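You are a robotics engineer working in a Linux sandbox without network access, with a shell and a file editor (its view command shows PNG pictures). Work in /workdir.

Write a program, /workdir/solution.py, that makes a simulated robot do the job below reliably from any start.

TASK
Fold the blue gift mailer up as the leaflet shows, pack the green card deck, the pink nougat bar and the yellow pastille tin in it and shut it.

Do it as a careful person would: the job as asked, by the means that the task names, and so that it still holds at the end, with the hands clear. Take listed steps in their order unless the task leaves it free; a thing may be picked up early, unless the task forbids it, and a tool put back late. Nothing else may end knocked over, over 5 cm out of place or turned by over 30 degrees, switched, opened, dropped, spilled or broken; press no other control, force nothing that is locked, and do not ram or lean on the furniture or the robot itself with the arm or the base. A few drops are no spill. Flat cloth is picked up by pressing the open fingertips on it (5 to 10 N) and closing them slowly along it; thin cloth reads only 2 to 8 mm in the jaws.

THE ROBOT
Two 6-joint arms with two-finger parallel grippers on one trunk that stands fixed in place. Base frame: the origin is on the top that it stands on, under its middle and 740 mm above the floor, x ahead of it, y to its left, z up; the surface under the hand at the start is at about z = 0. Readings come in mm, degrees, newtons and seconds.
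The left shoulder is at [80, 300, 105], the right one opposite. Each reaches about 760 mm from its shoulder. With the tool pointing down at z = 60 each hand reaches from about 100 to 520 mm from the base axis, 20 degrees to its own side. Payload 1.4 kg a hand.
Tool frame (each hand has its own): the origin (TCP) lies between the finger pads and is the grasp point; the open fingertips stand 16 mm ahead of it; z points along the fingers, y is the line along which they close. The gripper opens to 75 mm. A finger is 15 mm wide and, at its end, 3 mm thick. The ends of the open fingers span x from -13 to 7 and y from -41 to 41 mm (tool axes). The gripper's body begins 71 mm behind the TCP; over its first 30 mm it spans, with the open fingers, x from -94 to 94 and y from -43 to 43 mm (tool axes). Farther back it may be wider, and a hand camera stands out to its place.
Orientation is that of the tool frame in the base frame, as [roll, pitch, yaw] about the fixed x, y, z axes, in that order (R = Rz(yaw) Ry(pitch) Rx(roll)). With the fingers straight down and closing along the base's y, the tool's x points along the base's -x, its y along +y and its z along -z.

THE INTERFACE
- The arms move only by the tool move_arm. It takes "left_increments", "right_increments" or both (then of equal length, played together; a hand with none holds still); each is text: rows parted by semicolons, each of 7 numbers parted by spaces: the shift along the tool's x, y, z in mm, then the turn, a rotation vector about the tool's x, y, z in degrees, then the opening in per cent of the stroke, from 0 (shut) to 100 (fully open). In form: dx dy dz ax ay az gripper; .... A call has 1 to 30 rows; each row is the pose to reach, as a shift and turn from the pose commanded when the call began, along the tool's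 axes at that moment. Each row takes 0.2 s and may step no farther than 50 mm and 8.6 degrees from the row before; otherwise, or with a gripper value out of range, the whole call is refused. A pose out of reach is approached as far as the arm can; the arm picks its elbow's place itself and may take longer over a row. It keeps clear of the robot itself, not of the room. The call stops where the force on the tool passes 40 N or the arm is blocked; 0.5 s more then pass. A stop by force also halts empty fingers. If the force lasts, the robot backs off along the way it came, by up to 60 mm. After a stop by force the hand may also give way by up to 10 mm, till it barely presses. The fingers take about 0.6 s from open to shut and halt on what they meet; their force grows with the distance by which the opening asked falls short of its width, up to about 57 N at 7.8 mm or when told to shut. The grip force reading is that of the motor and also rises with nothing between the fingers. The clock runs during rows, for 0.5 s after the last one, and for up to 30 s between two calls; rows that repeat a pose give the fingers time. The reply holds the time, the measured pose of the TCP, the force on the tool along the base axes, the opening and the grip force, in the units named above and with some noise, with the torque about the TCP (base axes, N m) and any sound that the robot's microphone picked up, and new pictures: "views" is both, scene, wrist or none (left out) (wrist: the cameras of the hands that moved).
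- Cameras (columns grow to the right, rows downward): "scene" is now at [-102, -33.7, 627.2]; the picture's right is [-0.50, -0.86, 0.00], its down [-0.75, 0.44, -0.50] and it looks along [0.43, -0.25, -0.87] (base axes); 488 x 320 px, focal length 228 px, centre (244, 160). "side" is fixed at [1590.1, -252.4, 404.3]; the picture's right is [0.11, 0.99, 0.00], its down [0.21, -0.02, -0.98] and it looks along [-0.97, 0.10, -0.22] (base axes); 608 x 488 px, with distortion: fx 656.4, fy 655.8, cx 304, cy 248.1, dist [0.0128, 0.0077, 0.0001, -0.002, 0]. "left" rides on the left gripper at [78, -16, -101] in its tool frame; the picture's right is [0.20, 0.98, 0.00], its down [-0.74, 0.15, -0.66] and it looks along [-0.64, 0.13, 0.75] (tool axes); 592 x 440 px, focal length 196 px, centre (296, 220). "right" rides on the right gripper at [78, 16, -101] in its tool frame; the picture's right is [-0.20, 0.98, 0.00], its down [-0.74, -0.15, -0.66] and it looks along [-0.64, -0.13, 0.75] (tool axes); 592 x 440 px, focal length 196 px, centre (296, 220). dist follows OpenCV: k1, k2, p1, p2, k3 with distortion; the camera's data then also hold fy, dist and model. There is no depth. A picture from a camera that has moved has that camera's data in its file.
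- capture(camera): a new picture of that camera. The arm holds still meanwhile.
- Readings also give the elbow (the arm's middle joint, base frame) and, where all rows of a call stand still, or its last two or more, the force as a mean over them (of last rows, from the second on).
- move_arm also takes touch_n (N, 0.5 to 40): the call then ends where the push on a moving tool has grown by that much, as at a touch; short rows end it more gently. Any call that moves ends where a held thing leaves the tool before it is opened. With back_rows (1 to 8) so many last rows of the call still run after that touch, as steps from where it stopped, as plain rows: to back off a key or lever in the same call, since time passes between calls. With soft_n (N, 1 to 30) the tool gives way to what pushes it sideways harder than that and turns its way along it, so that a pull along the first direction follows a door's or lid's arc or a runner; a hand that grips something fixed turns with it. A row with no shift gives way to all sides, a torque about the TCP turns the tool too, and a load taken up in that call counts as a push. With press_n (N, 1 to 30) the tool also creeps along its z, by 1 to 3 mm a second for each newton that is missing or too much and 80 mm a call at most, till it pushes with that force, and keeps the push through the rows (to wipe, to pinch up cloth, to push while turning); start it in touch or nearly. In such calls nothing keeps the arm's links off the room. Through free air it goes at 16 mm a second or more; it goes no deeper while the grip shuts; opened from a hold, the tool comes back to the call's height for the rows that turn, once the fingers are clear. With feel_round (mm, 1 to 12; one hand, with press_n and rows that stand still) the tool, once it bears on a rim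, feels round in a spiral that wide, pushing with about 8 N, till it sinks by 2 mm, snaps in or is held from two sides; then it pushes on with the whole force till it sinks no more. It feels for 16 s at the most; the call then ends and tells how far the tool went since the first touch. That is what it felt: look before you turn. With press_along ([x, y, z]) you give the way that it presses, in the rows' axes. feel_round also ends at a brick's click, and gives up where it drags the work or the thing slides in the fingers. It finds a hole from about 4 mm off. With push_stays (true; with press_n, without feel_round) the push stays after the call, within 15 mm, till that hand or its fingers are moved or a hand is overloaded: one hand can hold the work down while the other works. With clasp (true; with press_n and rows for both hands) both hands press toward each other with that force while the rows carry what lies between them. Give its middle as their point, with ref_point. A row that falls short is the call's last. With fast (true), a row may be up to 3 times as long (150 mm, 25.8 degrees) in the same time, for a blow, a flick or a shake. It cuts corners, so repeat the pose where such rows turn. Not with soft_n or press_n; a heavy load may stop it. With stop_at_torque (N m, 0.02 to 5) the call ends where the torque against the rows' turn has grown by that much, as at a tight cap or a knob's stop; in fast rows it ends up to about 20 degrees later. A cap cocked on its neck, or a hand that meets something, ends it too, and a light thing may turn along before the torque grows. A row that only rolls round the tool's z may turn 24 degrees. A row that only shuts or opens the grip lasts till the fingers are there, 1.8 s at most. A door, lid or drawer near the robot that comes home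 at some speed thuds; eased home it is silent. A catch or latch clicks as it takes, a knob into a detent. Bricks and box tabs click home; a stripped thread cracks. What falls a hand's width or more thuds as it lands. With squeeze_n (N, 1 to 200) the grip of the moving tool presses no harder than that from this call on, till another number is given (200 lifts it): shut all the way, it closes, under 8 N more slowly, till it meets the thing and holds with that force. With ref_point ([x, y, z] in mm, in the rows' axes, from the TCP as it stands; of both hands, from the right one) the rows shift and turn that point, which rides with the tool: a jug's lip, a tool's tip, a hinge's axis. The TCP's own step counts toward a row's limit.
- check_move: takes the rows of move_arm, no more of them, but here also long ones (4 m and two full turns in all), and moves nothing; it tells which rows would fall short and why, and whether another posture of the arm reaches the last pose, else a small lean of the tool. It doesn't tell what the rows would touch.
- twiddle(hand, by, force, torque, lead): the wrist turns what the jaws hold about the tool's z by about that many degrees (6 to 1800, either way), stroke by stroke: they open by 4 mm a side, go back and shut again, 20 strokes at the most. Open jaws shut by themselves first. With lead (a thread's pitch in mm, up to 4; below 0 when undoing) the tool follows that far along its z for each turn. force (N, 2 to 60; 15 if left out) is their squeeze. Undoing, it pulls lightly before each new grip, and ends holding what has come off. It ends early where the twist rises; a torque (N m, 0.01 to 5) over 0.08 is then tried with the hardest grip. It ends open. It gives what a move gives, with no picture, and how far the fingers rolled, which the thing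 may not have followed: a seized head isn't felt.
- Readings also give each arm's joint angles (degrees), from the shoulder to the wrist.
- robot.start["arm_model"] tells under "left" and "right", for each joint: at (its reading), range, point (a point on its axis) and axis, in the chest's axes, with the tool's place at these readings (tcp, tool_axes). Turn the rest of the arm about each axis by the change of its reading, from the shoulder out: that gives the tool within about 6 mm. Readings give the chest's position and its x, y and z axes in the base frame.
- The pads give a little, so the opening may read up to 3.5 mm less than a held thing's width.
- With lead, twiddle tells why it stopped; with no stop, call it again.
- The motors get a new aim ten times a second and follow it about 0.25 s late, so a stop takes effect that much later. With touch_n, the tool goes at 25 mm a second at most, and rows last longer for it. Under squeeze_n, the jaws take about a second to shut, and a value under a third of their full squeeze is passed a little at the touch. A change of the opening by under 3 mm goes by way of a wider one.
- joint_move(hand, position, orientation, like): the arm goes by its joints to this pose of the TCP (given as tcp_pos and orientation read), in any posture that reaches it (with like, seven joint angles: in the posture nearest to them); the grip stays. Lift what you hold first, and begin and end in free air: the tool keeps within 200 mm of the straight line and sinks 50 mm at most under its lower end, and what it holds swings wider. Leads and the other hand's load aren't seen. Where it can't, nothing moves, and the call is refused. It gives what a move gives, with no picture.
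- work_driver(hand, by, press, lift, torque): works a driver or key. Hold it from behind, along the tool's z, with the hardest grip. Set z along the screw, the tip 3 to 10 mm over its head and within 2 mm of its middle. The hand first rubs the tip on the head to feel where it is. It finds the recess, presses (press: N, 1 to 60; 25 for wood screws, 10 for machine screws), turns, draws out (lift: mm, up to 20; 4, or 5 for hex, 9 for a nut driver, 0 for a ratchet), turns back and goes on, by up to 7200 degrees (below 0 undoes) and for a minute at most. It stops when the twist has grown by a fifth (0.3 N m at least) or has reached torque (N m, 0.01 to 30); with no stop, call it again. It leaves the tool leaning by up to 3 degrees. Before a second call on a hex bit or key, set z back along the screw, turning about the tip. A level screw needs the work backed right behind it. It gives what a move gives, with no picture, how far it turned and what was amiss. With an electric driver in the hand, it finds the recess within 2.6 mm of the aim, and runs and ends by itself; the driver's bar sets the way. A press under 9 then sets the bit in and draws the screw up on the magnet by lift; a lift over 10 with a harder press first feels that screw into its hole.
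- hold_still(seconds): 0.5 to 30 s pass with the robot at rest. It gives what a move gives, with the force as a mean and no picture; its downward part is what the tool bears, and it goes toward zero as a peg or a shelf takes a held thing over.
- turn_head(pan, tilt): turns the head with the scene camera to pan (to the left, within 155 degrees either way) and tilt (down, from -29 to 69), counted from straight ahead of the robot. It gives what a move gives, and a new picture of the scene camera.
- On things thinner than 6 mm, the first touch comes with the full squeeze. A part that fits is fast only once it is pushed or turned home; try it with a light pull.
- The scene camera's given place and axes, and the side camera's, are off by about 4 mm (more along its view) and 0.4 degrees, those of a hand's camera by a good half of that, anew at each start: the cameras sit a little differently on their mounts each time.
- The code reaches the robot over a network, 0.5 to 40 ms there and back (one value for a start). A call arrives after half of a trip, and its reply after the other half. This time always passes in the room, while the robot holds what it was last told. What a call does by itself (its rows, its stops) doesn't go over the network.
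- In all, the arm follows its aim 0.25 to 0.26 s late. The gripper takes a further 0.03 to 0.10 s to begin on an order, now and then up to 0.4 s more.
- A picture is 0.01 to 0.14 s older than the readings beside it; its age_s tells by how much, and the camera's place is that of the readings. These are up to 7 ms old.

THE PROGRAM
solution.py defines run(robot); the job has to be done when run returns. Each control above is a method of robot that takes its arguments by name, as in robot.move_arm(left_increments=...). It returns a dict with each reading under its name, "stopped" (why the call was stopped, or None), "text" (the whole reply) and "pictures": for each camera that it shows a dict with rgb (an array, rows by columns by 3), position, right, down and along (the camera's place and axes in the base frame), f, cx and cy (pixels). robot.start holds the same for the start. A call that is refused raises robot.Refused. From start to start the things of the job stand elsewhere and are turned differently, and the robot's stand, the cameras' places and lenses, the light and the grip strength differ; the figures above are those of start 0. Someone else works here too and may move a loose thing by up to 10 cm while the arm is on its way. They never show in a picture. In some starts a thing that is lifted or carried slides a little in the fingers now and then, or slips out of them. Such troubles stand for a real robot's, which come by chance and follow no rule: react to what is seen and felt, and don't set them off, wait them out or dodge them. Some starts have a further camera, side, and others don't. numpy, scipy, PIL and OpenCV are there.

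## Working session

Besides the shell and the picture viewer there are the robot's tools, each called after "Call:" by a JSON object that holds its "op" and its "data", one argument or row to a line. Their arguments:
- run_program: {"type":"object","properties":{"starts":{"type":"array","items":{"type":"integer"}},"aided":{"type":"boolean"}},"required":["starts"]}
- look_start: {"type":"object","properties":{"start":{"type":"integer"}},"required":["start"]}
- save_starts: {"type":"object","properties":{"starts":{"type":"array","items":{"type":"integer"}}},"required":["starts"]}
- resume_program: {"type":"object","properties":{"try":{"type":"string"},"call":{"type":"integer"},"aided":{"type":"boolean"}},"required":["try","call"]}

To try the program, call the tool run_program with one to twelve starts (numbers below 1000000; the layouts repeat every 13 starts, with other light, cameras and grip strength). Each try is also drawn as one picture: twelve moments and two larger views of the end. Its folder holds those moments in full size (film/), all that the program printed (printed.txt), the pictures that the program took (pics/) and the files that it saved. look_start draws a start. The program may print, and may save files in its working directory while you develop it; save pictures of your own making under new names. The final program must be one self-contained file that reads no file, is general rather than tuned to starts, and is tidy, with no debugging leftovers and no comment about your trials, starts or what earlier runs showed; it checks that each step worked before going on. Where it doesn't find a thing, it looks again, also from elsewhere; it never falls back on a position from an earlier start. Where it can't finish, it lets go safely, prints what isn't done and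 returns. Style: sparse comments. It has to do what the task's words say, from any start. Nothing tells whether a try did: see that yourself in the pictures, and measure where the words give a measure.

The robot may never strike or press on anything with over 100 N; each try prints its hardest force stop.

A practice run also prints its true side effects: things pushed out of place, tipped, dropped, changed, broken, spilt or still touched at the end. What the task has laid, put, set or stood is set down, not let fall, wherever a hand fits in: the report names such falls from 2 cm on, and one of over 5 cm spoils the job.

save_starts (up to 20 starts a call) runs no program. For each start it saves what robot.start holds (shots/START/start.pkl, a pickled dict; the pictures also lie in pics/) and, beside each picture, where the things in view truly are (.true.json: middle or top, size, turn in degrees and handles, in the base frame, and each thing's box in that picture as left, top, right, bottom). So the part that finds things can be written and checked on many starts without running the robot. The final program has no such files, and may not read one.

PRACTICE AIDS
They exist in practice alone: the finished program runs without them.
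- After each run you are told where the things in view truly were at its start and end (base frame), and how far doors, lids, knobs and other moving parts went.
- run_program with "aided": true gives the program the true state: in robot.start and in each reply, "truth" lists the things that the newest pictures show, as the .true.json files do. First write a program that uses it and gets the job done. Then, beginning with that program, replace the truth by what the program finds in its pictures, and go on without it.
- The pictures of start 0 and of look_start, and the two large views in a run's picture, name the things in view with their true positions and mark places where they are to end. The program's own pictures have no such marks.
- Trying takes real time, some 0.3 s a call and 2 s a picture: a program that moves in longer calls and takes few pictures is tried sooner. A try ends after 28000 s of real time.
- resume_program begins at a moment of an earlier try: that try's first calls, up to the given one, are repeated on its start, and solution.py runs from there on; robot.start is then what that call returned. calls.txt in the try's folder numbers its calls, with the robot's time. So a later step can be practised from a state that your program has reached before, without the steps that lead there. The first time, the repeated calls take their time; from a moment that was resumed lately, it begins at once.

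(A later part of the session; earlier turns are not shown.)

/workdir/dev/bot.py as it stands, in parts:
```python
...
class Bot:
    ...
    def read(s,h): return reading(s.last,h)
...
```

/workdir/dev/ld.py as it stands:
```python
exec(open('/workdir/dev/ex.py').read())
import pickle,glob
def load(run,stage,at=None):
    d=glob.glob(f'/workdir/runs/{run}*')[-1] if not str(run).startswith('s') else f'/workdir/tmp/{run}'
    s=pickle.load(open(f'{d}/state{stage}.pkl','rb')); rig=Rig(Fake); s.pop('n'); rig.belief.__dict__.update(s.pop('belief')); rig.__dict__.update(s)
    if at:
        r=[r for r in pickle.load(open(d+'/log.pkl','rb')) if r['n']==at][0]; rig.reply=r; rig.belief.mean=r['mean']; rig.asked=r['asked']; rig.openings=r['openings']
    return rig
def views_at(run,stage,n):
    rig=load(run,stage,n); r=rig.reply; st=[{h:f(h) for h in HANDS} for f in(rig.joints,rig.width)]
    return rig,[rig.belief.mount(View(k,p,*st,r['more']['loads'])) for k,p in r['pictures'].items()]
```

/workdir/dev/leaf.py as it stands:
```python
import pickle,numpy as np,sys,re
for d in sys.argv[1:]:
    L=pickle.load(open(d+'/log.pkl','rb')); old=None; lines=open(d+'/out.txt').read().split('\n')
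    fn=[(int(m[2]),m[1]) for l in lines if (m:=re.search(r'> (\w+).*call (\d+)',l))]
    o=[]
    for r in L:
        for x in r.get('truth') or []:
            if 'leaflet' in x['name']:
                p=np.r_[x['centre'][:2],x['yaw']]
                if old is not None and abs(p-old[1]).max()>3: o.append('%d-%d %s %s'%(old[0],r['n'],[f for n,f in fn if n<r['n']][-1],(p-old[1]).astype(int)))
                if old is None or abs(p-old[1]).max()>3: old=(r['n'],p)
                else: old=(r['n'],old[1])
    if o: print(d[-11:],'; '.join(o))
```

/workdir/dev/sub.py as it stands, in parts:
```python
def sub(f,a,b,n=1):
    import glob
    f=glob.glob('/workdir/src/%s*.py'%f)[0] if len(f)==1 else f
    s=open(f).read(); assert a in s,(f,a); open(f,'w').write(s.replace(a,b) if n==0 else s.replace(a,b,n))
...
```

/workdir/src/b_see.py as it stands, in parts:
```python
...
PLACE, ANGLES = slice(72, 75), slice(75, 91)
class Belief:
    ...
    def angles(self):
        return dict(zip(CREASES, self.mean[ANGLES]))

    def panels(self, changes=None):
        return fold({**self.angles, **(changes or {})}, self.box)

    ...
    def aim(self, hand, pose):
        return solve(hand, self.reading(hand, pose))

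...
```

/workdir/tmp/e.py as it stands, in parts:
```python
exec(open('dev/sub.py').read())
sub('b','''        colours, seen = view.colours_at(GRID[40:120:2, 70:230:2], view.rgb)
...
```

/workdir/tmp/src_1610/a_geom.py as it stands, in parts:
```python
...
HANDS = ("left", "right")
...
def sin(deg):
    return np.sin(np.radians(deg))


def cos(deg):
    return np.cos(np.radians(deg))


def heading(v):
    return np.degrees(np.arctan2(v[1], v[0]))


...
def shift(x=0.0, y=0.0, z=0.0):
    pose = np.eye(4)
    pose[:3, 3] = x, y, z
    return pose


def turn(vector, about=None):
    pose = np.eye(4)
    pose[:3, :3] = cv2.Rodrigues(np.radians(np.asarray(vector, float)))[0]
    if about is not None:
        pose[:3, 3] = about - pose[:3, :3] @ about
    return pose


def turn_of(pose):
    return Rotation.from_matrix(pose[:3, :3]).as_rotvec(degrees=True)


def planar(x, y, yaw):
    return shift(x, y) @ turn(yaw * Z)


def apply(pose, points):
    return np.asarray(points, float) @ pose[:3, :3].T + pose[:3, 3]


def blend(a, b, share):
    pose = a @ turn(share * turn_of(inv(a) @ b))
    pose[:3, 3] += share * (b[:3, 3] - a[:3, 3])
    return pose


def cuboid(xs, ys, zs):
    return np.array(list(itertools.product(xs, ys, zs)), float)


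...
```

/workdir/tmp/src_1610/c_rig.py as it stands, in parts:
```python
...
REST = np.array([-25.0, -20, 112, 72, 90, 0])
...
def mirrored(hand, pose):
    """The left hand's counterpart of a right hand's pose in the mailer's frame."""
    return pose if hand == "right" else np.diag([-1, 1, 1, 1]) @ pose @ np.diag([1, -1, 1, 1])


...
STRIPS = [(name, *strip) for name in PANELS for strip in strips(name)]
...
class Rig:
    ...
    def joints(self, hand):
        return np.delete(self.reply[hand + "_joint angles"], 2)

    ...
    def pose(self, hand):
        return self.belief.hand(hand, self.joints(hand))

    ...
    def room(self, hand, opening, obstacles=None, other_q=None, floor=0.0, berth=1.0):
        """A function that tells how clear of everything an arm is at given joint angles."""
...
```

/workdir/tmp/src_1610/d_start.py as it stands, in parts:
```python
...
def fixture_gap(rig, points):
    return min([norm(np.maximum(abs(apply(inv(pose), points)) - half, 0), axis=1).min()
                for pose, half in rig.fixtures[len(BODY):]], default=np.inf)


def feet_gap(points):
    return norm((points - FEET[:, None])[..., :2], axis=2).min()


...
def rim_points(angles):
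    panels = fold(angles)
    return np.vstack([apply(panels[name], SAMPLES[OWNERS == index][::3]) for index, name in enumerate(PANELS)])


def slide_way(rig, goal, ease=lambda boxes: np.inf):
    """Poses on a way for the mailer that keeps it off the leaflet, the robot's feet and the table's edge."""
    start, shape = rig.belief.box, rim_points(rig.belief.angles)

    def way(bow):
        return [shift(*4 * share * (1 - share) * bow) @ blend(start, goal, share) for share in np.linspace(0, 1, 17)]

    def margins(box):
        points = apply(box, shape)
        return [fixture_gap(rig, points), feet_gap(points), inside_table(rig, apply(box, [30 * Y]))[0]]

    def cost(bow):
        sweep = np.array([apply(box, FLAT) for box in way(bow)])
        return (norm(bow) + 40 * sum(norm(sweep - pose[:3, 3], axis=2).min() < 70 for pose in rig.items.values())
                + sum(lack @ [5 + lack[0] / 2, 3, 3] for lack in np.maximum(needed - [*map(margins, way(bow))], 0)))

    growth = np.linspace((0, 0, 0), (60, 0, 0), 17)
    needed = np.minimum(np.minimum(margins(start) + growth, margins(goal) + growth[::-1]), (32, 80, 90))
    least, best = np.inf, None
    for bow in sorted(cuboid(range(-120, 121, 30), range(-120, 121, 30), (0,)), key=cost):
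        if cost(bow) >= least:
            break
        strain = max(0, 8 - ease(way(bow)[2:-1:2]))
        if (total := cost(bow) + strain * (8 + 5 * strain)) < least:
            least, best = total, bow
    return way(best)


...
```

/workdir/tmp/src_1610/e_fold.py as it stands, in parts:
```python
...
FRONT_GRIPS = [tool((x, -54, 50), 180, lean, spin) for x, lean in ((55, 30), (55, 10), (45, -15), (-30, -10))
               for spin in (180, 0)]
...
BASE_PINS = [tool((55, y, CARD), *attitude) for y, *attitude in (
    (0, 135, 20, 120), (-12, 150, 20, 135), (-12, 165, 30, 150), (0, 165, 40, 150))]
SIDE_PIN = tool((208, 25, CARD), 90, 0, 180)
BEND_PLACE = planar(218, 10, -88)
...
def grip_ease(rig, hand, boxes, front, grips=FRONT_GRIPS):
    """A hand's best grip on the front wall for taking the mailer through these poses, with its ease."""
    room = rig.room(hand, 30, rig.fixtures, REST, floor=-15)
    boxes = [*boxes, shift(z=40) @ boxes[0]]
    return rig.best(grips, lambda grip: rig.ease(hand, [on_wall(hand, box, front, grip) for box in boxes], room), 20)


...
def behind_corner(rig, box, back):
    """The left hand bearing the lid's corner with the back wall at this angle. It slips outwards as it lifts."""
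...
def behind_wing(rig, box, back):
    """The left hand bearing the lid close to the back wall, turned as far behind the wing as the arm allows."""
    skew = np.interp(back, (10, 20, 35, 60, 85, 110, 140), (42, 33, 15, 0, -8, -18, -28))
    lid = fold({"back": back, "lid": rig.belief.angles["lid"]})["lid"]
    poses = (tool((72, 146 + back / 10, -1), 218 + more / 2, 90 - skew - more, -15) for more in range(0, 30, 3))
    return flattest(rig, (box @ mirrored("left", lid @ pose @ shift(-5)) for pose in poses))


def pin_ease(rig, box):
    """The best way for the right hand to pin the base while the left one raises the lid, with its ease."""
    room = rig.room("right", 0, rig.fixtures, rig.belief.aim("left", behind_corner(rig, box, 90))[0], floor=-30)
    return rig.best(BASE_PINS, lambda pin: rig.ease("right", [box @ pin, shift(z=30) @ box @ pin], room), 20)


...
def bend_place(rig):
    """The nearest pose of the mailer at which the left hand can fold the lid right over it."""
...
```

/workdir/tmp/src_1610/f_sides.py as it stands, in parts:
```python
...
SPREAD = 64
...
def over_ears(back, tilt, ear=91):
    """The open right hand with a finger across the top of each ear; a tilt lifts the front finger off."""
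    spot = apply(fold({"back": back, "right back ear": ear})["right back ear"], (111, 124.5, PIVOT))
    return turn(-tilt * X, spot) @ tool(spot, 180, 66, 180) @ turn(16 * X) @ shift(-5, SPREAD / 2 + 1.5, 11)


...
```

```bash
cd /workdir && cat > dev/torq.py <<'E'
import sys,re,pickle,numpy as np
for d in sys.argv[1:]:
    L={r['n']:r for r in pickle.load(open(d+'/log.pkl','rb'))}
    on=None;T={};out=[]
    for l in open(d+'/out.txt'):
        s=l.strip()
        if s.startswith('> draw_back_wall'): on=s.split()[2]; out.append('\n  '+on[0]); 
        if s.startswith('m '):
            for k,v in re.findall(r' ([A-Za-z]+)(-?\d+)',s.split('|')[1]): T[k]=v
            if on:
                if s.split()[3]!=on[0]: on=None; out.append('F'+T['F']); continue
                r=L[int(s.split()[1])]; yaw=np.radians(int(s.split('|')[1].split()[3]))
                out.append('%d/%d/%s'%(100*np.dot(r[on+'_wrist_torque'],[np.cos(yaw),np.sin(yaw),0]),r[on+'_contact_force'][2],T['B']))
    print(d[-8:],*out)
E
python dev/torq.py runs/086_start{92,90,91,93,94,101,102,106,108,95}; sed -n 215,262p src/f_sides.py;  sed -n 355,377p src/f_sides.py
```

```text
_start92 
  l -3/1/51 41/8/81 54/11/84 58/12/84 7/12/84 7/14/84 -34/14/66 F90 
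  l -2/0/60 33/5/85 45/9/88 42/8/88 45/8/88 46/8/88 34/9/88 25/8/88 21/9/88 -20/10/72 F87 
  l -8/0/60 47/9/79 61/13/81 62/13/81 63/13/81 43/15/79 20/11/79 -13/13/79 F89
_start90 
  l -2/0/51 27/7/90 41/9/90 34/11/90 32/10/90 31/10/92 6/8/92 0/10/92 F89
_start91 
  l -3/0/55 17/5/92 34/7/92 30/9/92 21/7/92 27/6/92 -11/8/92 F89
_start93 
  l -4/1/55 34/7/89 53/12/92 51/12/92 39/13/92 20/11/92 -19/12/92 F88
_start94 
  l -7/1/56 21/6/92 29/8/92 30/8/92 22/7/92 -16/10/92 F88
start101 
  l -3/1/55 32/8/92 49/13/92 37/11/92 11/12/92 4/13/92 -43/15/90 F89
start102 
  l -5/0/59 25/8/92 47/12/92 14/12/92 -9/13/92 F89
start106 
  l 0/0/61 28/6/90 44/10/90 41/10/90 27/7/92 14/9/92 -13/11/92 F89
start108 
  l 0/1/57 32/6/92 47/8/92 33/10/92 33/10/92 30/8/92 38/10/92 34/10/92 4/10/92 -30/12/92 F90
_start95 
  l -4/0/55 32/7/92 48/14/92 45/12/92 36/12/92 -17/12/92 F88
    return work_place(rig, hand, SIDE_PLACE, lambda box: [at_side(hand, box, *c).goal for c in course], 40,
                      lambda box: np.inf if locked(rig, OTHER[hand]) else bracing_ease(box))


def set_up_side(rig, hand, braced):
    """Puts the mailer where a hand can fold its side wall. The other hand braces the walls or holds the front one."""
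    other = OTHER[hand]
    if rig.belief.angles[f"{hand} outer"] < 10:
        tip_over(rig, hand)
    _, place, grips = side_place(rig, hand)
    if braced:
        bring(rig, hand, place, grips=SIDE_GRIPS[:1])
        brace_walls(rig, other)
    else:
        rig.travel(hand, REST)
        bring(rig, other, place, grips=grips)


def expect_side(belief, side, angles, spread):
    for crease, angle in zip(SIDE_CREASES, angles):
        belief.expect(f"{side} {crease}", angle, spread)


def stand_side(rig, hand, braced):
    belief = rig.belief
    under = max(4, belief.angles[f"{hand} outer"] - 9)
    rig.travel(hand, at_side(hand, belief.box, *lifting(under, 45)).goal, 0)
    steps = [at_side(hand, belief.box, *place)
             for place in (*map(lifting, np.linspace(under, 90, 8)), *map(rolling, (30, 45, 60)))]
    for index, step in enumerate(steps):
        if braced:
            bear_evenly(rig, OTHER[hand])
        rig.go(hand, step, squeeze_n=20)
        if index > 4 and SIGN[hand] * rig.force(hand) @ belief.box[:3, 0] > 9:
            rig.go(hand, *steps[index::-1])
            raise Trouble(f"the {hand} wall caught on something")


def beside(rig, hand):
    """The step that takes a hand outwards from a wall that it holds standing."""
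    step = at_side(hand, rig.belief.box, *rolling(60))
    return step._replace(goal=shift(*rig.belief.box[:3, :3] @ (65 * SIGN[hand], 0, -8)) @ step.goal)


def catch_side(rig, hand):
    """Stands a side wall up again that has sprung half open."""
    rig.travel(hand, *beside(rig, hand)[:2])
    rig.go(hand, at_side(hand, rig.belief.box, *rolling(60)), squeeze_n=20)


def fold_side(rig, hand):
    belief, other = rig.belief, OTHER[hand]
    if locked(rig, hand):
        expect_side(belief, hand, (90, 90, 90), 0.3)
        return
    sprung, first = belief.angles[f"{hand} inner"] > 40, not locked(rig, other)
    braced = first and not sprung
    set_up_side(rig, hand, braced)
    if sprung:
        catch_side(rig, hand)
    else:
        stand_side(rig, hand, braced)
    with contextlib.suppress(Trouble):
        roll_side(rig, hand, braced)
        if first and sprung:
            pinch(rig, hand)
            let_go(rig, other)
            gauge(rig, "back", (50, 94), other, "scene")
            draw_back_wall(rig, other)
        lock_side(rig, hand)
    leave_side(rig, hand)
```

```bash
cd /workdir && python - <<'E'
exec(open('/workdir/dev/ld.py').read())
np.set_printoptions(precision=1,suppress=True)
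c=shift(5,-(SPREAD/2+1.5),-11)
print('want',(mirrored('left',over_ears(93,7,98)@c))[:3,3], [ (b,(mirrored('left',over_ears(b,7,90)@c))[:3,3]) for b in (50,60,80,90)])
for run,calls in (('086_start92',(252,253,256,257,282,283,289,290,315,316,321)),('086_start90',(218,219,224))):
    L={r['n']:r for r in pickle.load(open(f'runs/{run}/log.pkl','rb'))}
    rig=load(run,6)
    for n in calls:
        r=L[n]; rig.reply=r; rig.belief.mean=r['mean']; rig.asked=r['asked']
        p=inv(rig.belief.box)@rig.pose('left'); pm=mirrored('left',p)
        print(run[-2:],n,(pm@c)[:3,3],'rot',turn_of(pm@inv(over_ears(93,7,98))),'belief B %.0f ear %.0f'%(rig.belief.angles['back'],rig.belief.angles['left back ear']),rig.joints('left'))
E
ls runs/086_start92/ov_2[4-9]*
```

```text
want [-87.1  29.5  70.8] [(50, array([-90. ,  83.2,  69. ])), (60, array([-90. ,  71.1,  73.1])), (80, array([-90. ,  45.6,  74.6])), (90, array([-90.,  33.,  72.]))]
92 252 [89.5 39.2 75.9] rot [ 3.6 -0.9  0.6] belief B 48 ear 93 [ -5.2 -25.7 149.7  39.   27.7 -64.5]
92 253 [89.8 34.9 73.4] rot [ 3.8 -1.4  0.5] belief B 48 ear 93 [ -5.  -27.2 150.9  38.8  28.3 -64.2]
92 256 [89.8 36.4 74. ] rot [ 6.  -1.1 -0.1] belief B 48 ear 93 [ -5.1 -29.  152.9  35.4  28.  -63. ]
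92 257 [89.5 35.5 74.1] rot [ 6.3 -0.8 -0.7] belief B 48 ear 93 [ -5.  -30.3 154.   33.8  28.  -61.3]
92 282 [85.7 33.9 75.4] rot [2.3 0.  0.1] belief B 62 ear 93 [ 22.4 -36.1 160.7   5.9  47.1 -23.2]
92 283 [88.4 32.1 72.7] rot [ 2.7 -0.6  0.1] belief B 62 ear 93 [ 22.3 -36.8 161.2   6.7  47.4 -24.1]
92 289 [87.  32.8 73.9] rot [ 8.1 -0.1 -0.7] belief B 62 ear 93 [ 24.8 -40.1 165.3   0.8  51.3 -23.9]
92 290 [88.1 32.5 73.1] rot [ 7.8  0.7 -1.6] belief B 62 ear 93 [ 24.6 -40.7 166.3  -0.6  51.4 -22.6]
92 315 [87.4 40.  78. ] rot [ 4.9 -0.4  0.9] belief B 62 ear 92 [ -0.8  -4.8 134.4  43.4  25.4 -77.1]
92 316 [88.6 38.2 76.5] rot [ 5.5 -0.9  0.9] belief B 62 ear 92 [ -1.   -5.4 135.3  42.9  25.7 -77.6]
92 321 [87.5 39.6 77.4] rot [ 9.6 -0.7  0.5] belief B 62 ear 92 [ -1.   -7.8 139.2  36.1  24.9 -76.1]
90 218 [88.7 32.3 70.7] rot [ 1.2 -0.5 -0.3] belief B 47 ear 91 [ 29.6 -45.1 163.1   1.3  55.5 -19.9]
90 219 [89.1 29.8 68.1] rot [ 1.8 -1.1 -0.1] belief B 47 ear 91 [ 30.6 -45.8 163.7   1.5  56.6 -20.2]
90 224 [89.2 28.4 68.2] rot [ 5.2 -0.7 -0.2] belief B 47 ear 91 [ 32.6 -48.8 166.2  -0.6  59.3 -20.9]
runs/086_start92/ov_241_r.jpg
runs/086_start92/ov_242_r.jpg
runs/086_start92/ov_242_s.jpg
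runs/086_start92/ov_246_r.jpg
runs/086_start92/ov_246_s.jpg
runs/086_start92/ov_250_l.jpg
runs/086_start92/ov_250_r.jpg
runs/086_start92/ov_251_l.jpg
runs/086_start92/ov_251_r.jpg
runs/086_start92/ov_251_s.jpg
runs/086_start92/ov_261_l.jpg
runs/086_start92/ov_261_r.jpg
runs/086_start92/ov_261_s.jpg
runs/086_start92/ov_266_l.jpg
runs/086_start92/ov_266_r.jpg
runs/086_start92/ov_266_s.jpg
runs/086_start92/ov_271_l.jpg
runs/086_start92/ov_271_r.jpg
runs/086_start92/ov_271_s.jpg
runs/086_start92/ov_273_r.jpg
runs/086_start92/ov_277_r.jpg
runs/086_start92/ov_277_s.jpg
runs/086_start92/ov_281_l.jpg
runs/086_start92/ov_281_r.jpg
runs/086_start92/ov_294_l.jpg
runs/086_start92/ov_294_r.jpg
runs/086_start92/ov_294_s.jpg
runs/086_start92/ov_299_l.jpg
runs/086_start92/ov_299_r.jpg
runs/086_start92/ov_299_s.jpg
```

```bash
cd /workdir && python dev/leaf.py runs/086_start95 runs/086_start108 | cut -c1-900; awk '/^== 3/,/^== 5/' runs/086_start95/out.txt | grep -v '^ *fit' | cut -c1-150 | head -36
```

```text
086_start95 155-163 bring [ -8 -77   4]; 167-180 fold_ear [ -1 -27   1]; 180-210 fold_ear [ 6 -2 -2]
86_start108 140-148 bring [ -7 -66   3]; 152-165 fold_ear [ -2 -43   2]; 205-213 fold_ear [ 6  3 -2]; 443-457 move_to_packing [ 4 -5 -1]
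== 3 fold the back wall up
m 152 t349 r d[ 0 -2  0] F[ 0  0 -1] o0.0 | 228 172 2 -95 0
m 153 t353 l d[-1 -1  1] F[0 0 1] o0.0 | 228 172 2 -95 0
> locate_leaflet call 153 t353
near [129.  -9.   0. -90.] 9s ease 7
> bring right [129.  -9.   0. -90.] call 155 t356
 m 156 t371 r d[ 2 -1  0] F[0 0 0] o34.0 | 228 172 2 -95 0
 m 158 t374 r d[ 1 -1  1] F[-1  0  0] o2.7 | 228 172 2 -96 0
 m 159 t380 r d[-1  4  2] F[0 0 2] o2.7 | 128 -6 3 -87 1 B39
m 162 t384 r d[-1 -1 -1] F[ 1  1 -1] o33.7 | 128 -6 2 -87 0
m 163 t388 r d[ 3  1 -1] F[ 1 -1  1] o51.7 | 128 -6 2 -87 0
m 164 t389 r d[1 0 0] F[ 1 -1  1] o51.7 | 128 -6 2 -87 0
m 165 t390 r d[-1  1  4] F[ 3  0 21] o51.3 | 128 -6 2 -87 0
m 166 t391 r d[-6  1  3] F[ 0  1 12] o51.3 | 128 -6 2 -87 0
m 167 t391 r d[-5 -1  3] F[1 1 8] o51.7 | 128 -6 2 -87 0
m 168 t394 l d[-1  1  0] F[-1 -1  0] o0.0 | 128 -6 2 -87 0
m 172 t396 l d[ 1  2 -2] F[3 5 1] o0.0 | 125 -21 3 -90 1 B43 T1 lw2
m 173 t403 l d[ 5 -4  5] F[ 2 -1  2] o0.0 | 109 -19 2 -84 0 B126 L3
m 174 t409 l d[ 1  0 -2] F[-2  0  0] o0.0 | 109 -19 2 -84 0 B77
m 175 t411 l d[ 1  2 -1] F[-1  0  0] o0.0 | 109 -19 2 -84 0 B67 L1
m 176 t412 r d[ 1 -1 -1] F[ 0  1 -2] o51.7 | 116 -18 2 -85 0
> gauge back (0,100) scene left right call 176 t412
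< gauge 66.6
== done 3 call 179 t412 cpu15
== 4 fold the left ears in
> fold_ears left call 179 t412
 > fold_ear left back call 179 t412
  near [219. -21.   0. -91.] 11s ease 16
  m 180 t427 l d[-1 -2  2] F[-1  1 -1] o0.0 | 116 -18 2 -85 0 F79
  > bring right [219. -21.   0. -91.] call 180 t427
   m 181 t433 r d[ 1  1 -1] F[0 1 0] o33.7 | 116 -18 2 -85 0
   m 183 t437 r d[ 2 -1 -1] F[ 0 -1  1] o2.7 | 121 -19 2 -87 0 F74 B64
   m 184 t440 r d[-1  1 -1] F[-1  0  1] o2.7 | 219 -22 3 -92 1
  m 187 t443 l d[-2  0  1] F[ 0 -1  1] o0.0 | 219 -22 3 -92 1
  m 189 t450 l d[-1  1 -1] F[-1  2  1] o0.0 | 223 -28 2 -93 0 B60 lbe154
  m 190 t452 l d[-1  1 -1] F[0 2 0] o0.0 | 223 -28 2 -93 0
```

```bash
cd /workdir && cat > dev/way4.py <<'E'
import sys,time
exec(open('/workdir/dev/ld.py').read())
np.set_printoptions(precision=0,suppress=True,linewidth=200)
for run,n,goal in (('086_start95',155,(129,-9,-90)),('086_start108',140,None)):
    rig=load(run,3,n); b=rig.belief
    lf=rig.fixtures[-1][0]; print(run,b.mean[PLACE],'back %.0f lid %.0f'%(b.angles['back'],b.angles['lid']),'leaflet',apply(lf,cuboid((-210,210),(-152,152),(60,))).tolist().__repr__()[:0],apply(lf,cuboid((-210,210),(-152,152),(60,))).ravel())
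    t=time.time(); place=planar(*goal) if goal else bend_place(rig)
    ease=lambda boxes: grip_ease(rig,'right',boxes,b.angles['front'],FRONT_GRIPS)[0]
    way=slide_way(rig,place,ease); sh=rim_points(b.angles); print('%.0fs'%(time.time()-t))
    print(np.array([[*w[:2,3],heading(w[:,0]),fixture_gap(rig,apply(w,sh)),feet_gap(apply(w,sh)),ease([w])] for w in way]).T)
E
python dev/way4.py
```

```text
086_start95 [224. 175. -95.] back 42 lid 3 leaflet  [ 299.    7.    0.  442.    7.  268.  299. -413.    0.  442. -413.  268.]
0s
[[224. 218. 212. 206. 200. 194. 188. 182. 176. 171. 165. 159. 153. 147. 141. 135. 129.]
 [175. 191. 204. 213. 219. 220. 218. 212. 203. 189. 172. 151. 127.  99.  66.  31.  -9.]
 [-95. -94. -94. -94. -93. -93. -93. -93. -92. -92. -92. -91. -91. -91. -91. -90. -90.]
 [ 10.  27.  41.  50.  57.  59.  58.  54.  48.  39.  32.  31.  32.  19.  15.  20.  25.]
 [101.  93.  85.  78.  72.  65.  59.  53.  48.  42.  37.  35.  42.  40.  35.  40.  55.]
 [ 55.  39.  27.  17.  10.   6.   5.   8.  14.  25.  21.  21.  18.  11.   3.  -7.   9.]]
086_start108 [224. 174. -96.] back 41 lid 4 leaflet  [ 297.    2.    0.  440.    2.  268.  297. -418.    0.  440. -418.  268.]
14s
[[224. 218. 212. 206. 200. 194. 187. 181. 175. 169. 163. 157. 151. 145. 139. 133. 127.]
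 [174. 191. 205. 214. 220. 222. 220. 215. 205. 192. 176. 155. 131. 103.  71.  35.  -4.]
 [-96. -95. -95. -95. -94. -94. -93. -93. -92. -92. -92. -91. -91. -90. -90. -89. -89.]
 [ 11.  29.  43.  53.  58.  63.  63.  60.  53.  44.  34.  30.  31.  25.  16.  19.  24.]
 [105.  97.  88.  81.  74.  67.  61.  54.  48.  42.  36.  34.  39.  36.  30.  33.  55.]
 [ 51.  35.  22.  13.   6.   2.   1.   4.  10.  21.  23.  22.  22.  13.  -0. -11.   8.]]
```

```bash
cd /workdir && cat > dev/way5.py <<'E'
import sys,time
exec(open('/workdir/dev/ld.py').read())
np.set_printoptions(precision=0,suppress=True,linewidth=200)
rig=load('086_start95',3,155); belief=rig.belief
rooms = {hand: rig.room(hand, 0, rig.fixtures, REST, floor=-30) for hand in HANDS}
backs=(30,60,100,110,120,130,140)
course = [inv(BEND_PLACE) @ behind_wing(rig, BEND_PLACE, back) for back in backs]
drooping = rim_points({**belief.angles, "lid": 0})
res=[]
for x in range(130,240,15):
  for y in range(40,230,20):
    for yaw in range(-125,-64,6):
        box=planar(x,y,yaw); g=fixture_gap(rig,apply(box,drooping))
        if g<12 or feet_gap(apply(box,drooping))<55: continue
        e=[rig.ease('left',[box@p],rooms['left']) for p in course]
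        res.append([x,y,yaw,g,rig.ease('right',[box@SIDE_PIN],rooms['right']),grip_ease(rig,'right',[box],76)[0],*e])
res=np.array(res)
for k in range(3,8):
    s=np.minimum(res[:,4:6+k].min(1),res[:,3]/2); print('to',backs[k-1]); print(res[np.argsort(-s)[:3]])
E
python dev/way5.py
```

```text
to 100
[[ 160.  120.  -95.   16.   33.   22.   25.   10.   20.  -13.  -44.  -77.  -94.]
 [ 175.  140.  -95.   15.   33.   30.   16.    1.   14.   16.   -8.  -36.  -53.]
 [ 160.  140. -101.   18.   33.    2.   12.   -3.    9.   12.    1.  -20.  -35.]]
to 110
[[ 175.  140.  -95.   15.   33.   30.   16.    1.   14.   16.   -8.  -36.  -53.]
 [ 160.  140. -101.   18.   33.    2.   12.   -3.    9.   12.    1.  -20.  -35.]
 [ 175.  160.  -95.   20.   33.   24.   10.   -5.    6.    8.   -1.  -11.  -19.]]
to 120
[[ 160.  140. -101.   18.   33.    2.   12.   -3.    9.   12.    1.  -20.  -35.]
 [ 175.  160.  -95.   20.   33.   24.   10.   -5.    6.    8.   -1.  -11.  -19.]
 [ 175.  140. -101.   15.   33.   16.    8.   -6.    9.   13.   15.   -4.  -21.]]
to 130
[[ 175.  140. -101.   15.   33.   16.    8.   -6.    9.   13.   15.   -4.  -21.]
 [ 190.  180.  -89.   30.   18.   45.    8.   -7.    3.    5.    5.    0.   -4.]
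 [ 205.  180.  -89.   30.    5.   51.    5.  -10.    5.    8.   11.    3.    1.]]
to 140
[[ 190.  180.  -89.   30.   18.   45.    8.   -7.    3.    5.    5.    0.   -4.]
 [ 205.  180.  -89.   30.    5.   51.    5.  -10.    5.    8.   11.    3.    1.]
 [ 175.  160. -101.   29.   33.    9.    4.  -11.    2.    5.    8.    5.    0.]]
```

```bash
cd /workdir && cp -r src tmp/src_1720 && python - <<'E'
exec(open('dev/sub.py').read())
sub('d','''        return [shift(*4 * share * (1 - share) * bow) @ blend(start, goal, share) for share in np.linspace(0, 1, 17)]
''','''        return [shift(*swell * bow[:2]) @ box @ turn(swell * bow[2] / 4 * Z) for swell, box in straight]
''')
sub('d','''    growth = np.linspace((0, 0, 0), (60, 0, 0), 17)
''','''    straight = [(4 * share * (1 - share), blend(start, goal, share)) for share in np.linspace(0, 1, 17)]
    growth = np.linspace((0, 0, 0), (60, 0, 0), 17)
''')
sub('d','''range(-120, 121, 30), (0,)), key=cost):''','''range(-120, 121, 30), (-60, -30, 0, 30, 60)), key=cost):''')
E
cat dev/sub.py; python dev/way4.py
```

```text
def sub(f,a,b,n=1):
    import glob
    f=glob.glob('/workdir/src/%s*.py'%f)[0] if len(f)==1 else f
    s=open(f).read(); assert a in s,(f,a); open(f,'w').write(s.replace(a,b) if n==0 else s.replace(a,b,n))
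def redef(f,name,text):
    import glob,re
    f=glob.glob('/workdir/src/%s*.py'%f)[0]
    s=open(f).read(); m=re.search(r'^def %s\(.*?(?=^\S|\Z)'%name,s,re.S|re.M); assert m,name
    tail=m[0][len(m[0].rstrip()):]
    open(f,'w').write(s[:m.start()]+(text.strip('\n')+tail if text else '')+s[m.end():])
086_start95 [224. 175. -95.] back 42 lid 3 leaflet  [ 299.    7.    0.  442.    7.  268.  299. -413.    0.  442. -413.  268.]
2s
[[224. 218. 212. 206. 200. 194. 188. 182. 176. 171. 165. 159. 153. 147. 141. 135. 129.]
 [175. 191. 204. 213. 219. 220. 218. 212. 203. 189. 172. 151. 127.  99.  66.  31.  -9.]
 [-95. -94. -94. -94. -93. -93. -93. -93. -92. -92. -92. -91. -91. -91. -91. -90. -90.]
 [ 10.  27.  41.  50.  57.  59.  58.  54.  48.  39.  32.  31.  32.  19.  15.  20.  25.]
 [101.  93.  85.  78.  72.  65.  59.  53.  48.  42.  37.  35.  42.  40.  35.  40.  55.]
 [ 55.  39.  27.  17.  10.   6.   5.   8.  14.  25.  21.  21.  18.  11.   3.  -7.   9.]]
086_start108 [224. 174. -96.] back 41 lid 4 leaflet  [ 297.    2.    0.  440.    2.  268.  297. -418.    0.  440. -418.  268.]
15s
[[224. 218. 212. 206. 200. 194. 187. 181. 175. 169. 163. 157. 151. 145. 139. 133. 127.]
 [174. 191. 205. 214. 220. 222. 220. 215. 205. 192. 176. 155. 131. 103.  71.  35.  -4.]
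 [-96. -95. -95. -95. -94. -94. -93. -93. -92. -92. -92. -91. -91. -90. -90. -89. -89.]
 [ 11.  29.  43.  53.  58.  63.  63.  60.  53.  44.  34.  30.  31.  25.  16.  19.  24.]
 [105.  97.  88.  81.  74.  67.  61.  54.  48.  42.  36.  34.  39.  36.  30.  33.  55.]
 [ 51.  35.  22.  13.   6.   2.   1.   4.  10.  21.  23.  22.  22.  13.  -0. -11.   8.]]
```

```bash
cd /workdir && cp tmp/src_1720/d_start.py src/ && cat > dev/way6.py <<'E'
import sys,time
exec(open('/workdir/dev/ld.py').read())
np.set_printoptions(precision=0,suppress=True,linewidth=200)
rig=load('086_start95',3,155); belief=rig.belief
sh = rim_points(belief.angles)
for y in (-40,-10,20,50,80,110,140,170):
    res=[]
    for x in range(90,200,10):
      for yaw in range(-140,-50,6):
        box=planar(x,y,yaw); p=apply(box,sh); g=fixture_gap(rig,p); f=feet_gap(p)
        if g<15 or f<42: continue
        res.append([x,y,yaw,g,f,*[grip_ease(rig,h,[box],76)[0] for h in HANDS]])
    res=np.array(res)
    if len(res): s=np.minimum(np.minimum(res[:,3]-20,res[:,4]-42),res[:,5:].max(1)); print(*res[np.argsort(-s)[:3]])
E
python dev/way6.py; python - <<'E'
import cv2,numpy as np,glob
fs=sorted(glob.glob('/workdir/runs/086_start95/ov_1[4-7]*_s.jpg')); print(fs)
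ims=[cv2.imread(f) for f in fs[-4:]]; ims=[cv2.resize(i,(732,480)) for i in ims]
cv2.imwrite('/workdir/tmp/a.png',np.vstack([np.hstack(ims[:2]),np.hstack(ims[2:])]))
E
```

```text
[130. -40. -80.  18.  48. -15.  -1.] [130. -40. -86.  21.  44. -14. -18.]
[ 120.  -10. -104.   25.   46.   19.  -15.] [120. -10. -98.  29.  47.   4.  -8.] [130. -10. -92.  24.  52.  -1.  10.]
[130.  20. -92.  25.  48.  11.  -8.] [130.  20. -86.  21.  43.  14.   3.] [120.  20. -80.  27.  43.  -5.   4.]
[130.  50. -98.  28.  49.  -1. -12.] [140.  50. -98.  19.  58.  10.  -9.] [ 140.   50. -104.   18.   51.   -2.  -15.]
[ 90.  80. -56.  30.  46.  29.  -3.] [140.  80. -98.  23.  55. -20.   4.] [ 140.   80. -104.   25.   44.  -50.    2.]
[ 150.  110. -104.   23.   51.  -19.    8.] [150. 110. -92.  23.  46.  -4.  20.] [140. 110. -98.  27.  52. -42.   1.]
[160. 140. -98.  30.  53.  -9.   9.] [170. 140. -98.  27.  63.  15.  18.] [170. 140. -92.  20.  51.  23.  36.]
[170. 170. -98.  36.  54.   6.   9.] [ 190.  170. -104.   28.   85.   11.   12.] [190. 170. -86.  28.  51.  24.  59.]
['/workdir/runs/086_start95/ov_144_s.jpg', '/workdir/runs/086_start95/ov_151_s.jpg', '/workdir/runs/086_start95/ov_161_s.jpg', '/workdir/runs/086_start95/ov_171_s.jpg', '/workdir/runs/086_start95/ov_179_s.jpg']
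```

View /workdir/tmp/a.png

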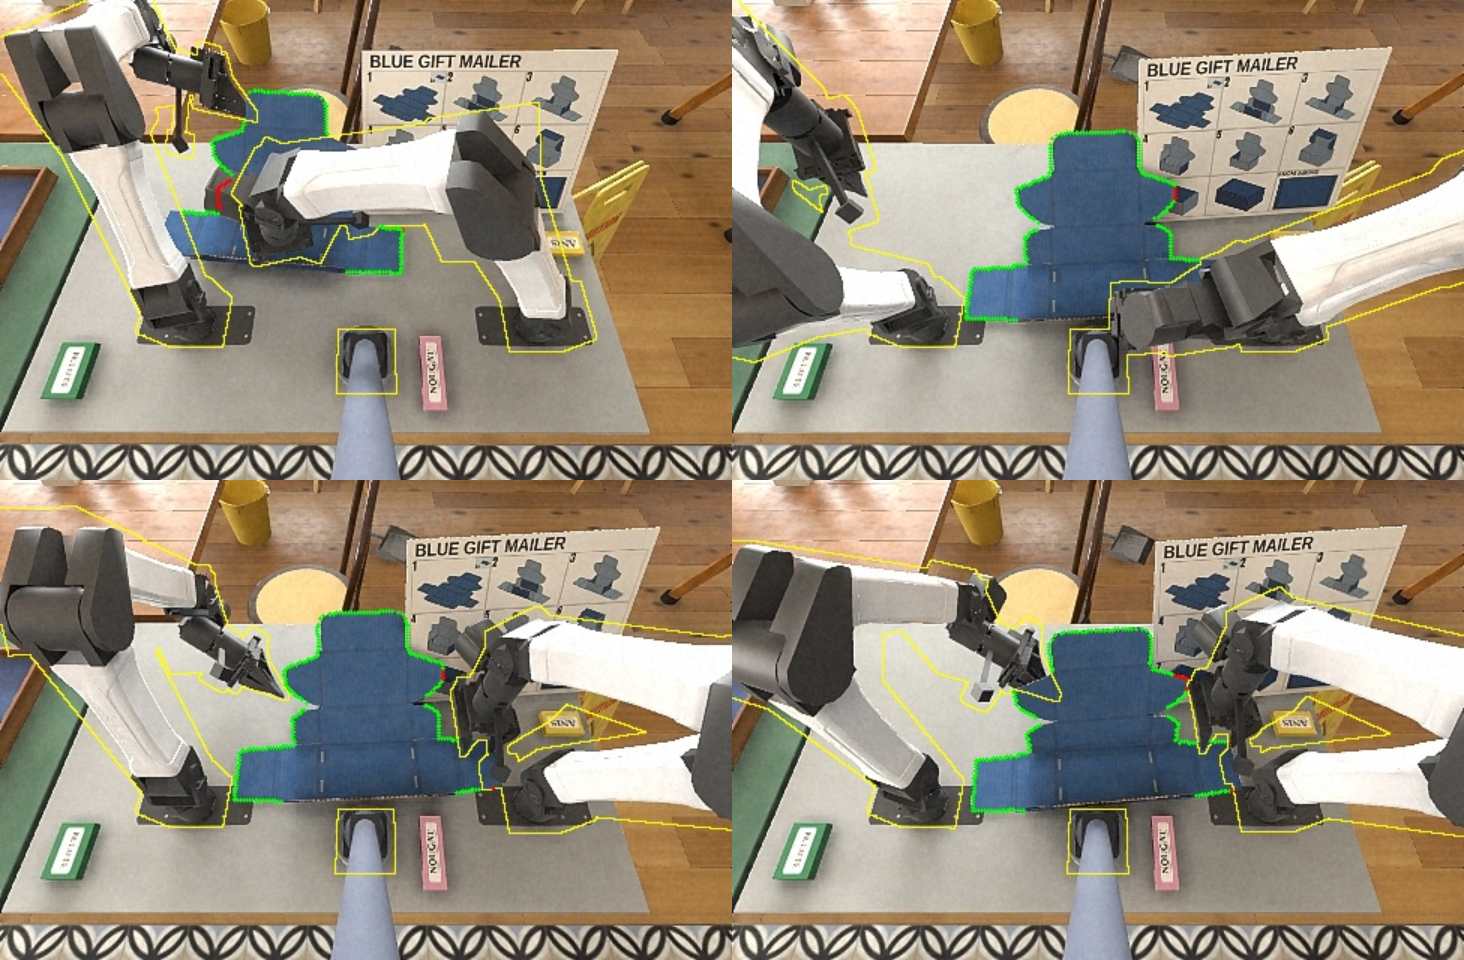

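```bash
cd /workdir && cat > dev/way7.py <<'E'
import sys,time,re
exec(open('/workdir/dev/ld.py').read())
np.set_printoptions(precision=0,suppress=True,linewidth=200)
for run in ('086_start95','086_start108','086_start102','086_start101','086_start92','086_start90'):
    rig=load(run,3); belief=rig.belief; box=belief.box
    e,pin=pin_ease(rig,box); i=[k for k,p in enumerate(BASE_PINS) if p is pin][0]
    print(run,belief.mean[PLACE],'pin',i,'%.0f'%e)
    rows=[]
    for back in (94,100,106,112,118):
        pose=behind_corner(rig,box,back); q=belief.aim('left',pose)[0]
        lid=[(p@s,h) for n,s,h in STRIPS for p in [belief.panels({'back':back,'lid':8})[n]] if n in('lid','tuck','right wing','back','right back ear')]
        rows.append([back,rig.ease('left',[pose],rig.room('left',0,rig.fixtures,REST)),*[rig.ease('right',[box@p],rig.room('right',0,lid+rig.fixtures,q,floor=-30)) for p in BASE_PINS+[SIDE_PIN]]])
    print(*np.array(rows))
E
python dev/way7.py
```

```text
086_start95 [224. 175. -95.] pin 0 32
[94.  4. 23. 28. 25. 18.  6.] [ 100. -115.   12.   15.   14.    8.    6.] [106. -96.  -9.  -5.   3.  -3.   6.] [112. -97. -29. -23. -13. -14.   6.] [118. -94. -33. -34. -26. -28.   6.]
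086_start108 [224. 174. -96.] pin 0 32
[94. -6. 23. 28. 25. 18.  8.] [ 100. -118.   12.   17.   14.    8.    8.] [106. -97.  -6.  -3.   3.  -2.   8.] [112. -97. -29. -23. -13. -14.   8.] [118. -94. -33. -34. -26. -27.   8.]
086_start102 [237. 183. -87.] pin 0 32
[94. 29. 23. 28. 25. 17.  7.] [100. -73.  12.  17.  14.   7.   7.] [ 106. -100.    0.   -0.    3.   -3.    7.] [ 112. -101.  -20.  -23.  -13.  -15.    7.] [118. -98. -33. -34. -26. -28.   7.]
086_start101 [217.  92. -83.] pin 0 29
[94. 37. 23. 28. 25. 17.  9.] [100.   8.  12.  17.  14.   7.   9.] [106.  -1.  -1.  -0.   2.  -4.   9.] [112. -16. -26. -23. -13. -15.   9.] [118. -74. -33. -34. -26. -29.   9.]
086_start92 [221.  83. -83.] pin 0 32
[94. 59. 24. 28. 24. 16. 13.] [100.  27.  12.  17.  13.   6.  13.] [106.   1.   0.  -0.   2.  -4.  13.] [112. -11. -20. -23. -13. -16.  13.] [118. -19. -33. -34. -26. -29.  13.]
086_start90 [223.   5. -91.] pin 0 32
[94. 82. 23. 28. 25. 17. 16.] [100.  70.  12.  17.  14.   7.  17.] [106.  53.  -7.  -4.   2.  -4.  21.] [112.  35. -29. -23. -13. -15.  26.] [118.  27. -33. -34. -26. -29.  25.]
```

```bash
cd /workdir && cat > dev/way5.py <<'E'
import sys,time
exec(open('/workdir/dev/ld.py').read())
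np.set_printoptions(precision=0,suppress=True,linewidth=200)
rig=load('086_start95',3,155); belief=rig.belief
rooms = {hand: rig.room(hand, 0, rig.fixtures, REST, floor=-30) for hand in HANDS}
backs=(30,45,60,80,100,120,137)
course = [inv(BEND_PLACE) @ behind_wing(rig, BEND_PLACE, back) for back in backs]
drooping = rim_points({**belief.angles, "lid": 0})
res=[]
for x in range(170,300,20):
  for y in range(160,300,20):
    for yaw in range(-125,-64,8):
        box=planar(x,y,yaw); g=fixture_gap(rig,apply(box,drooping))
        if g<16 or feet_gap(apply(box,drooping))<55: continue
        pin=rig.ease('right',[box@SIDE_PIN],rooms['right'])
        if pin<-10: continue
        ps=[behind_wing(rig,box,b) for b in backs]
        res.append([x,y,yaw,g,pin,*[rig.ease('left',[p],rooms['left']) for p in ps],*[norm(turn_of(inv(box@c)@p)) for c,p in zip(course,ps)],rig.ease('left',[box@shift(-85)@inv(box)@ps[0]],rooms['left'])])
res=np.array(res)
s=np.minimum(res[:,4:12].min(1),10)-res[:,12:19].max(1)/3; print(res[np.argsort(-s)[:8]])
E
time python dev/way5.py
```

```text
[[ 210.  180.  -93.   19.   13.   22.   21.   20.   21.   19.   15.   12.   13.   17.   17.   13.   10.    7.    0.   -0.]
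 [ 210.  200.  -93.   39.   13.   17.   22.   21.   21.   16.   15.    9.   13.   20.   20.   17.   13.   13.    3.   -5.]
 [ 210.  180. -109.   18.   33.   17.   18.   18.   21.   18.   18.   15.   20.   23.   23.   20.   17.   17.   20.   -5.]
 [ 230.  200. -101.   19.   21.   16.   18.   18.   21.   19.   16.   17.   20.   23.   23.   20.   17.   13.   13.   -7.]
 [ 250.  280.  -77.   34.   11.   22.   17.   17.   20.   16.   17.   14.   23.   23.   23.   20.   17.   17.   20.    1.]
 [ 190.  180.  -93.   19.   31.   20.   18.   21.   20.   20.    8.    7.   10.   13.   17.   13.   13.    3.    0.   -2.]
 [ 170.  160. -109.   19.   22.   19.   18.   22.   22.   17.   12.    8.   13.   17.   20.   17.   13.   10.    0.   -2.]
 [ 230.  220. -101.   39.   21.   19.   20.   20.   22.   18.   19.   11.   23.   27.   27.   23.   20.   23.   23.   -3.]]
real	0m14.991s
user	0m15.050s
sys	0m0.087s
```

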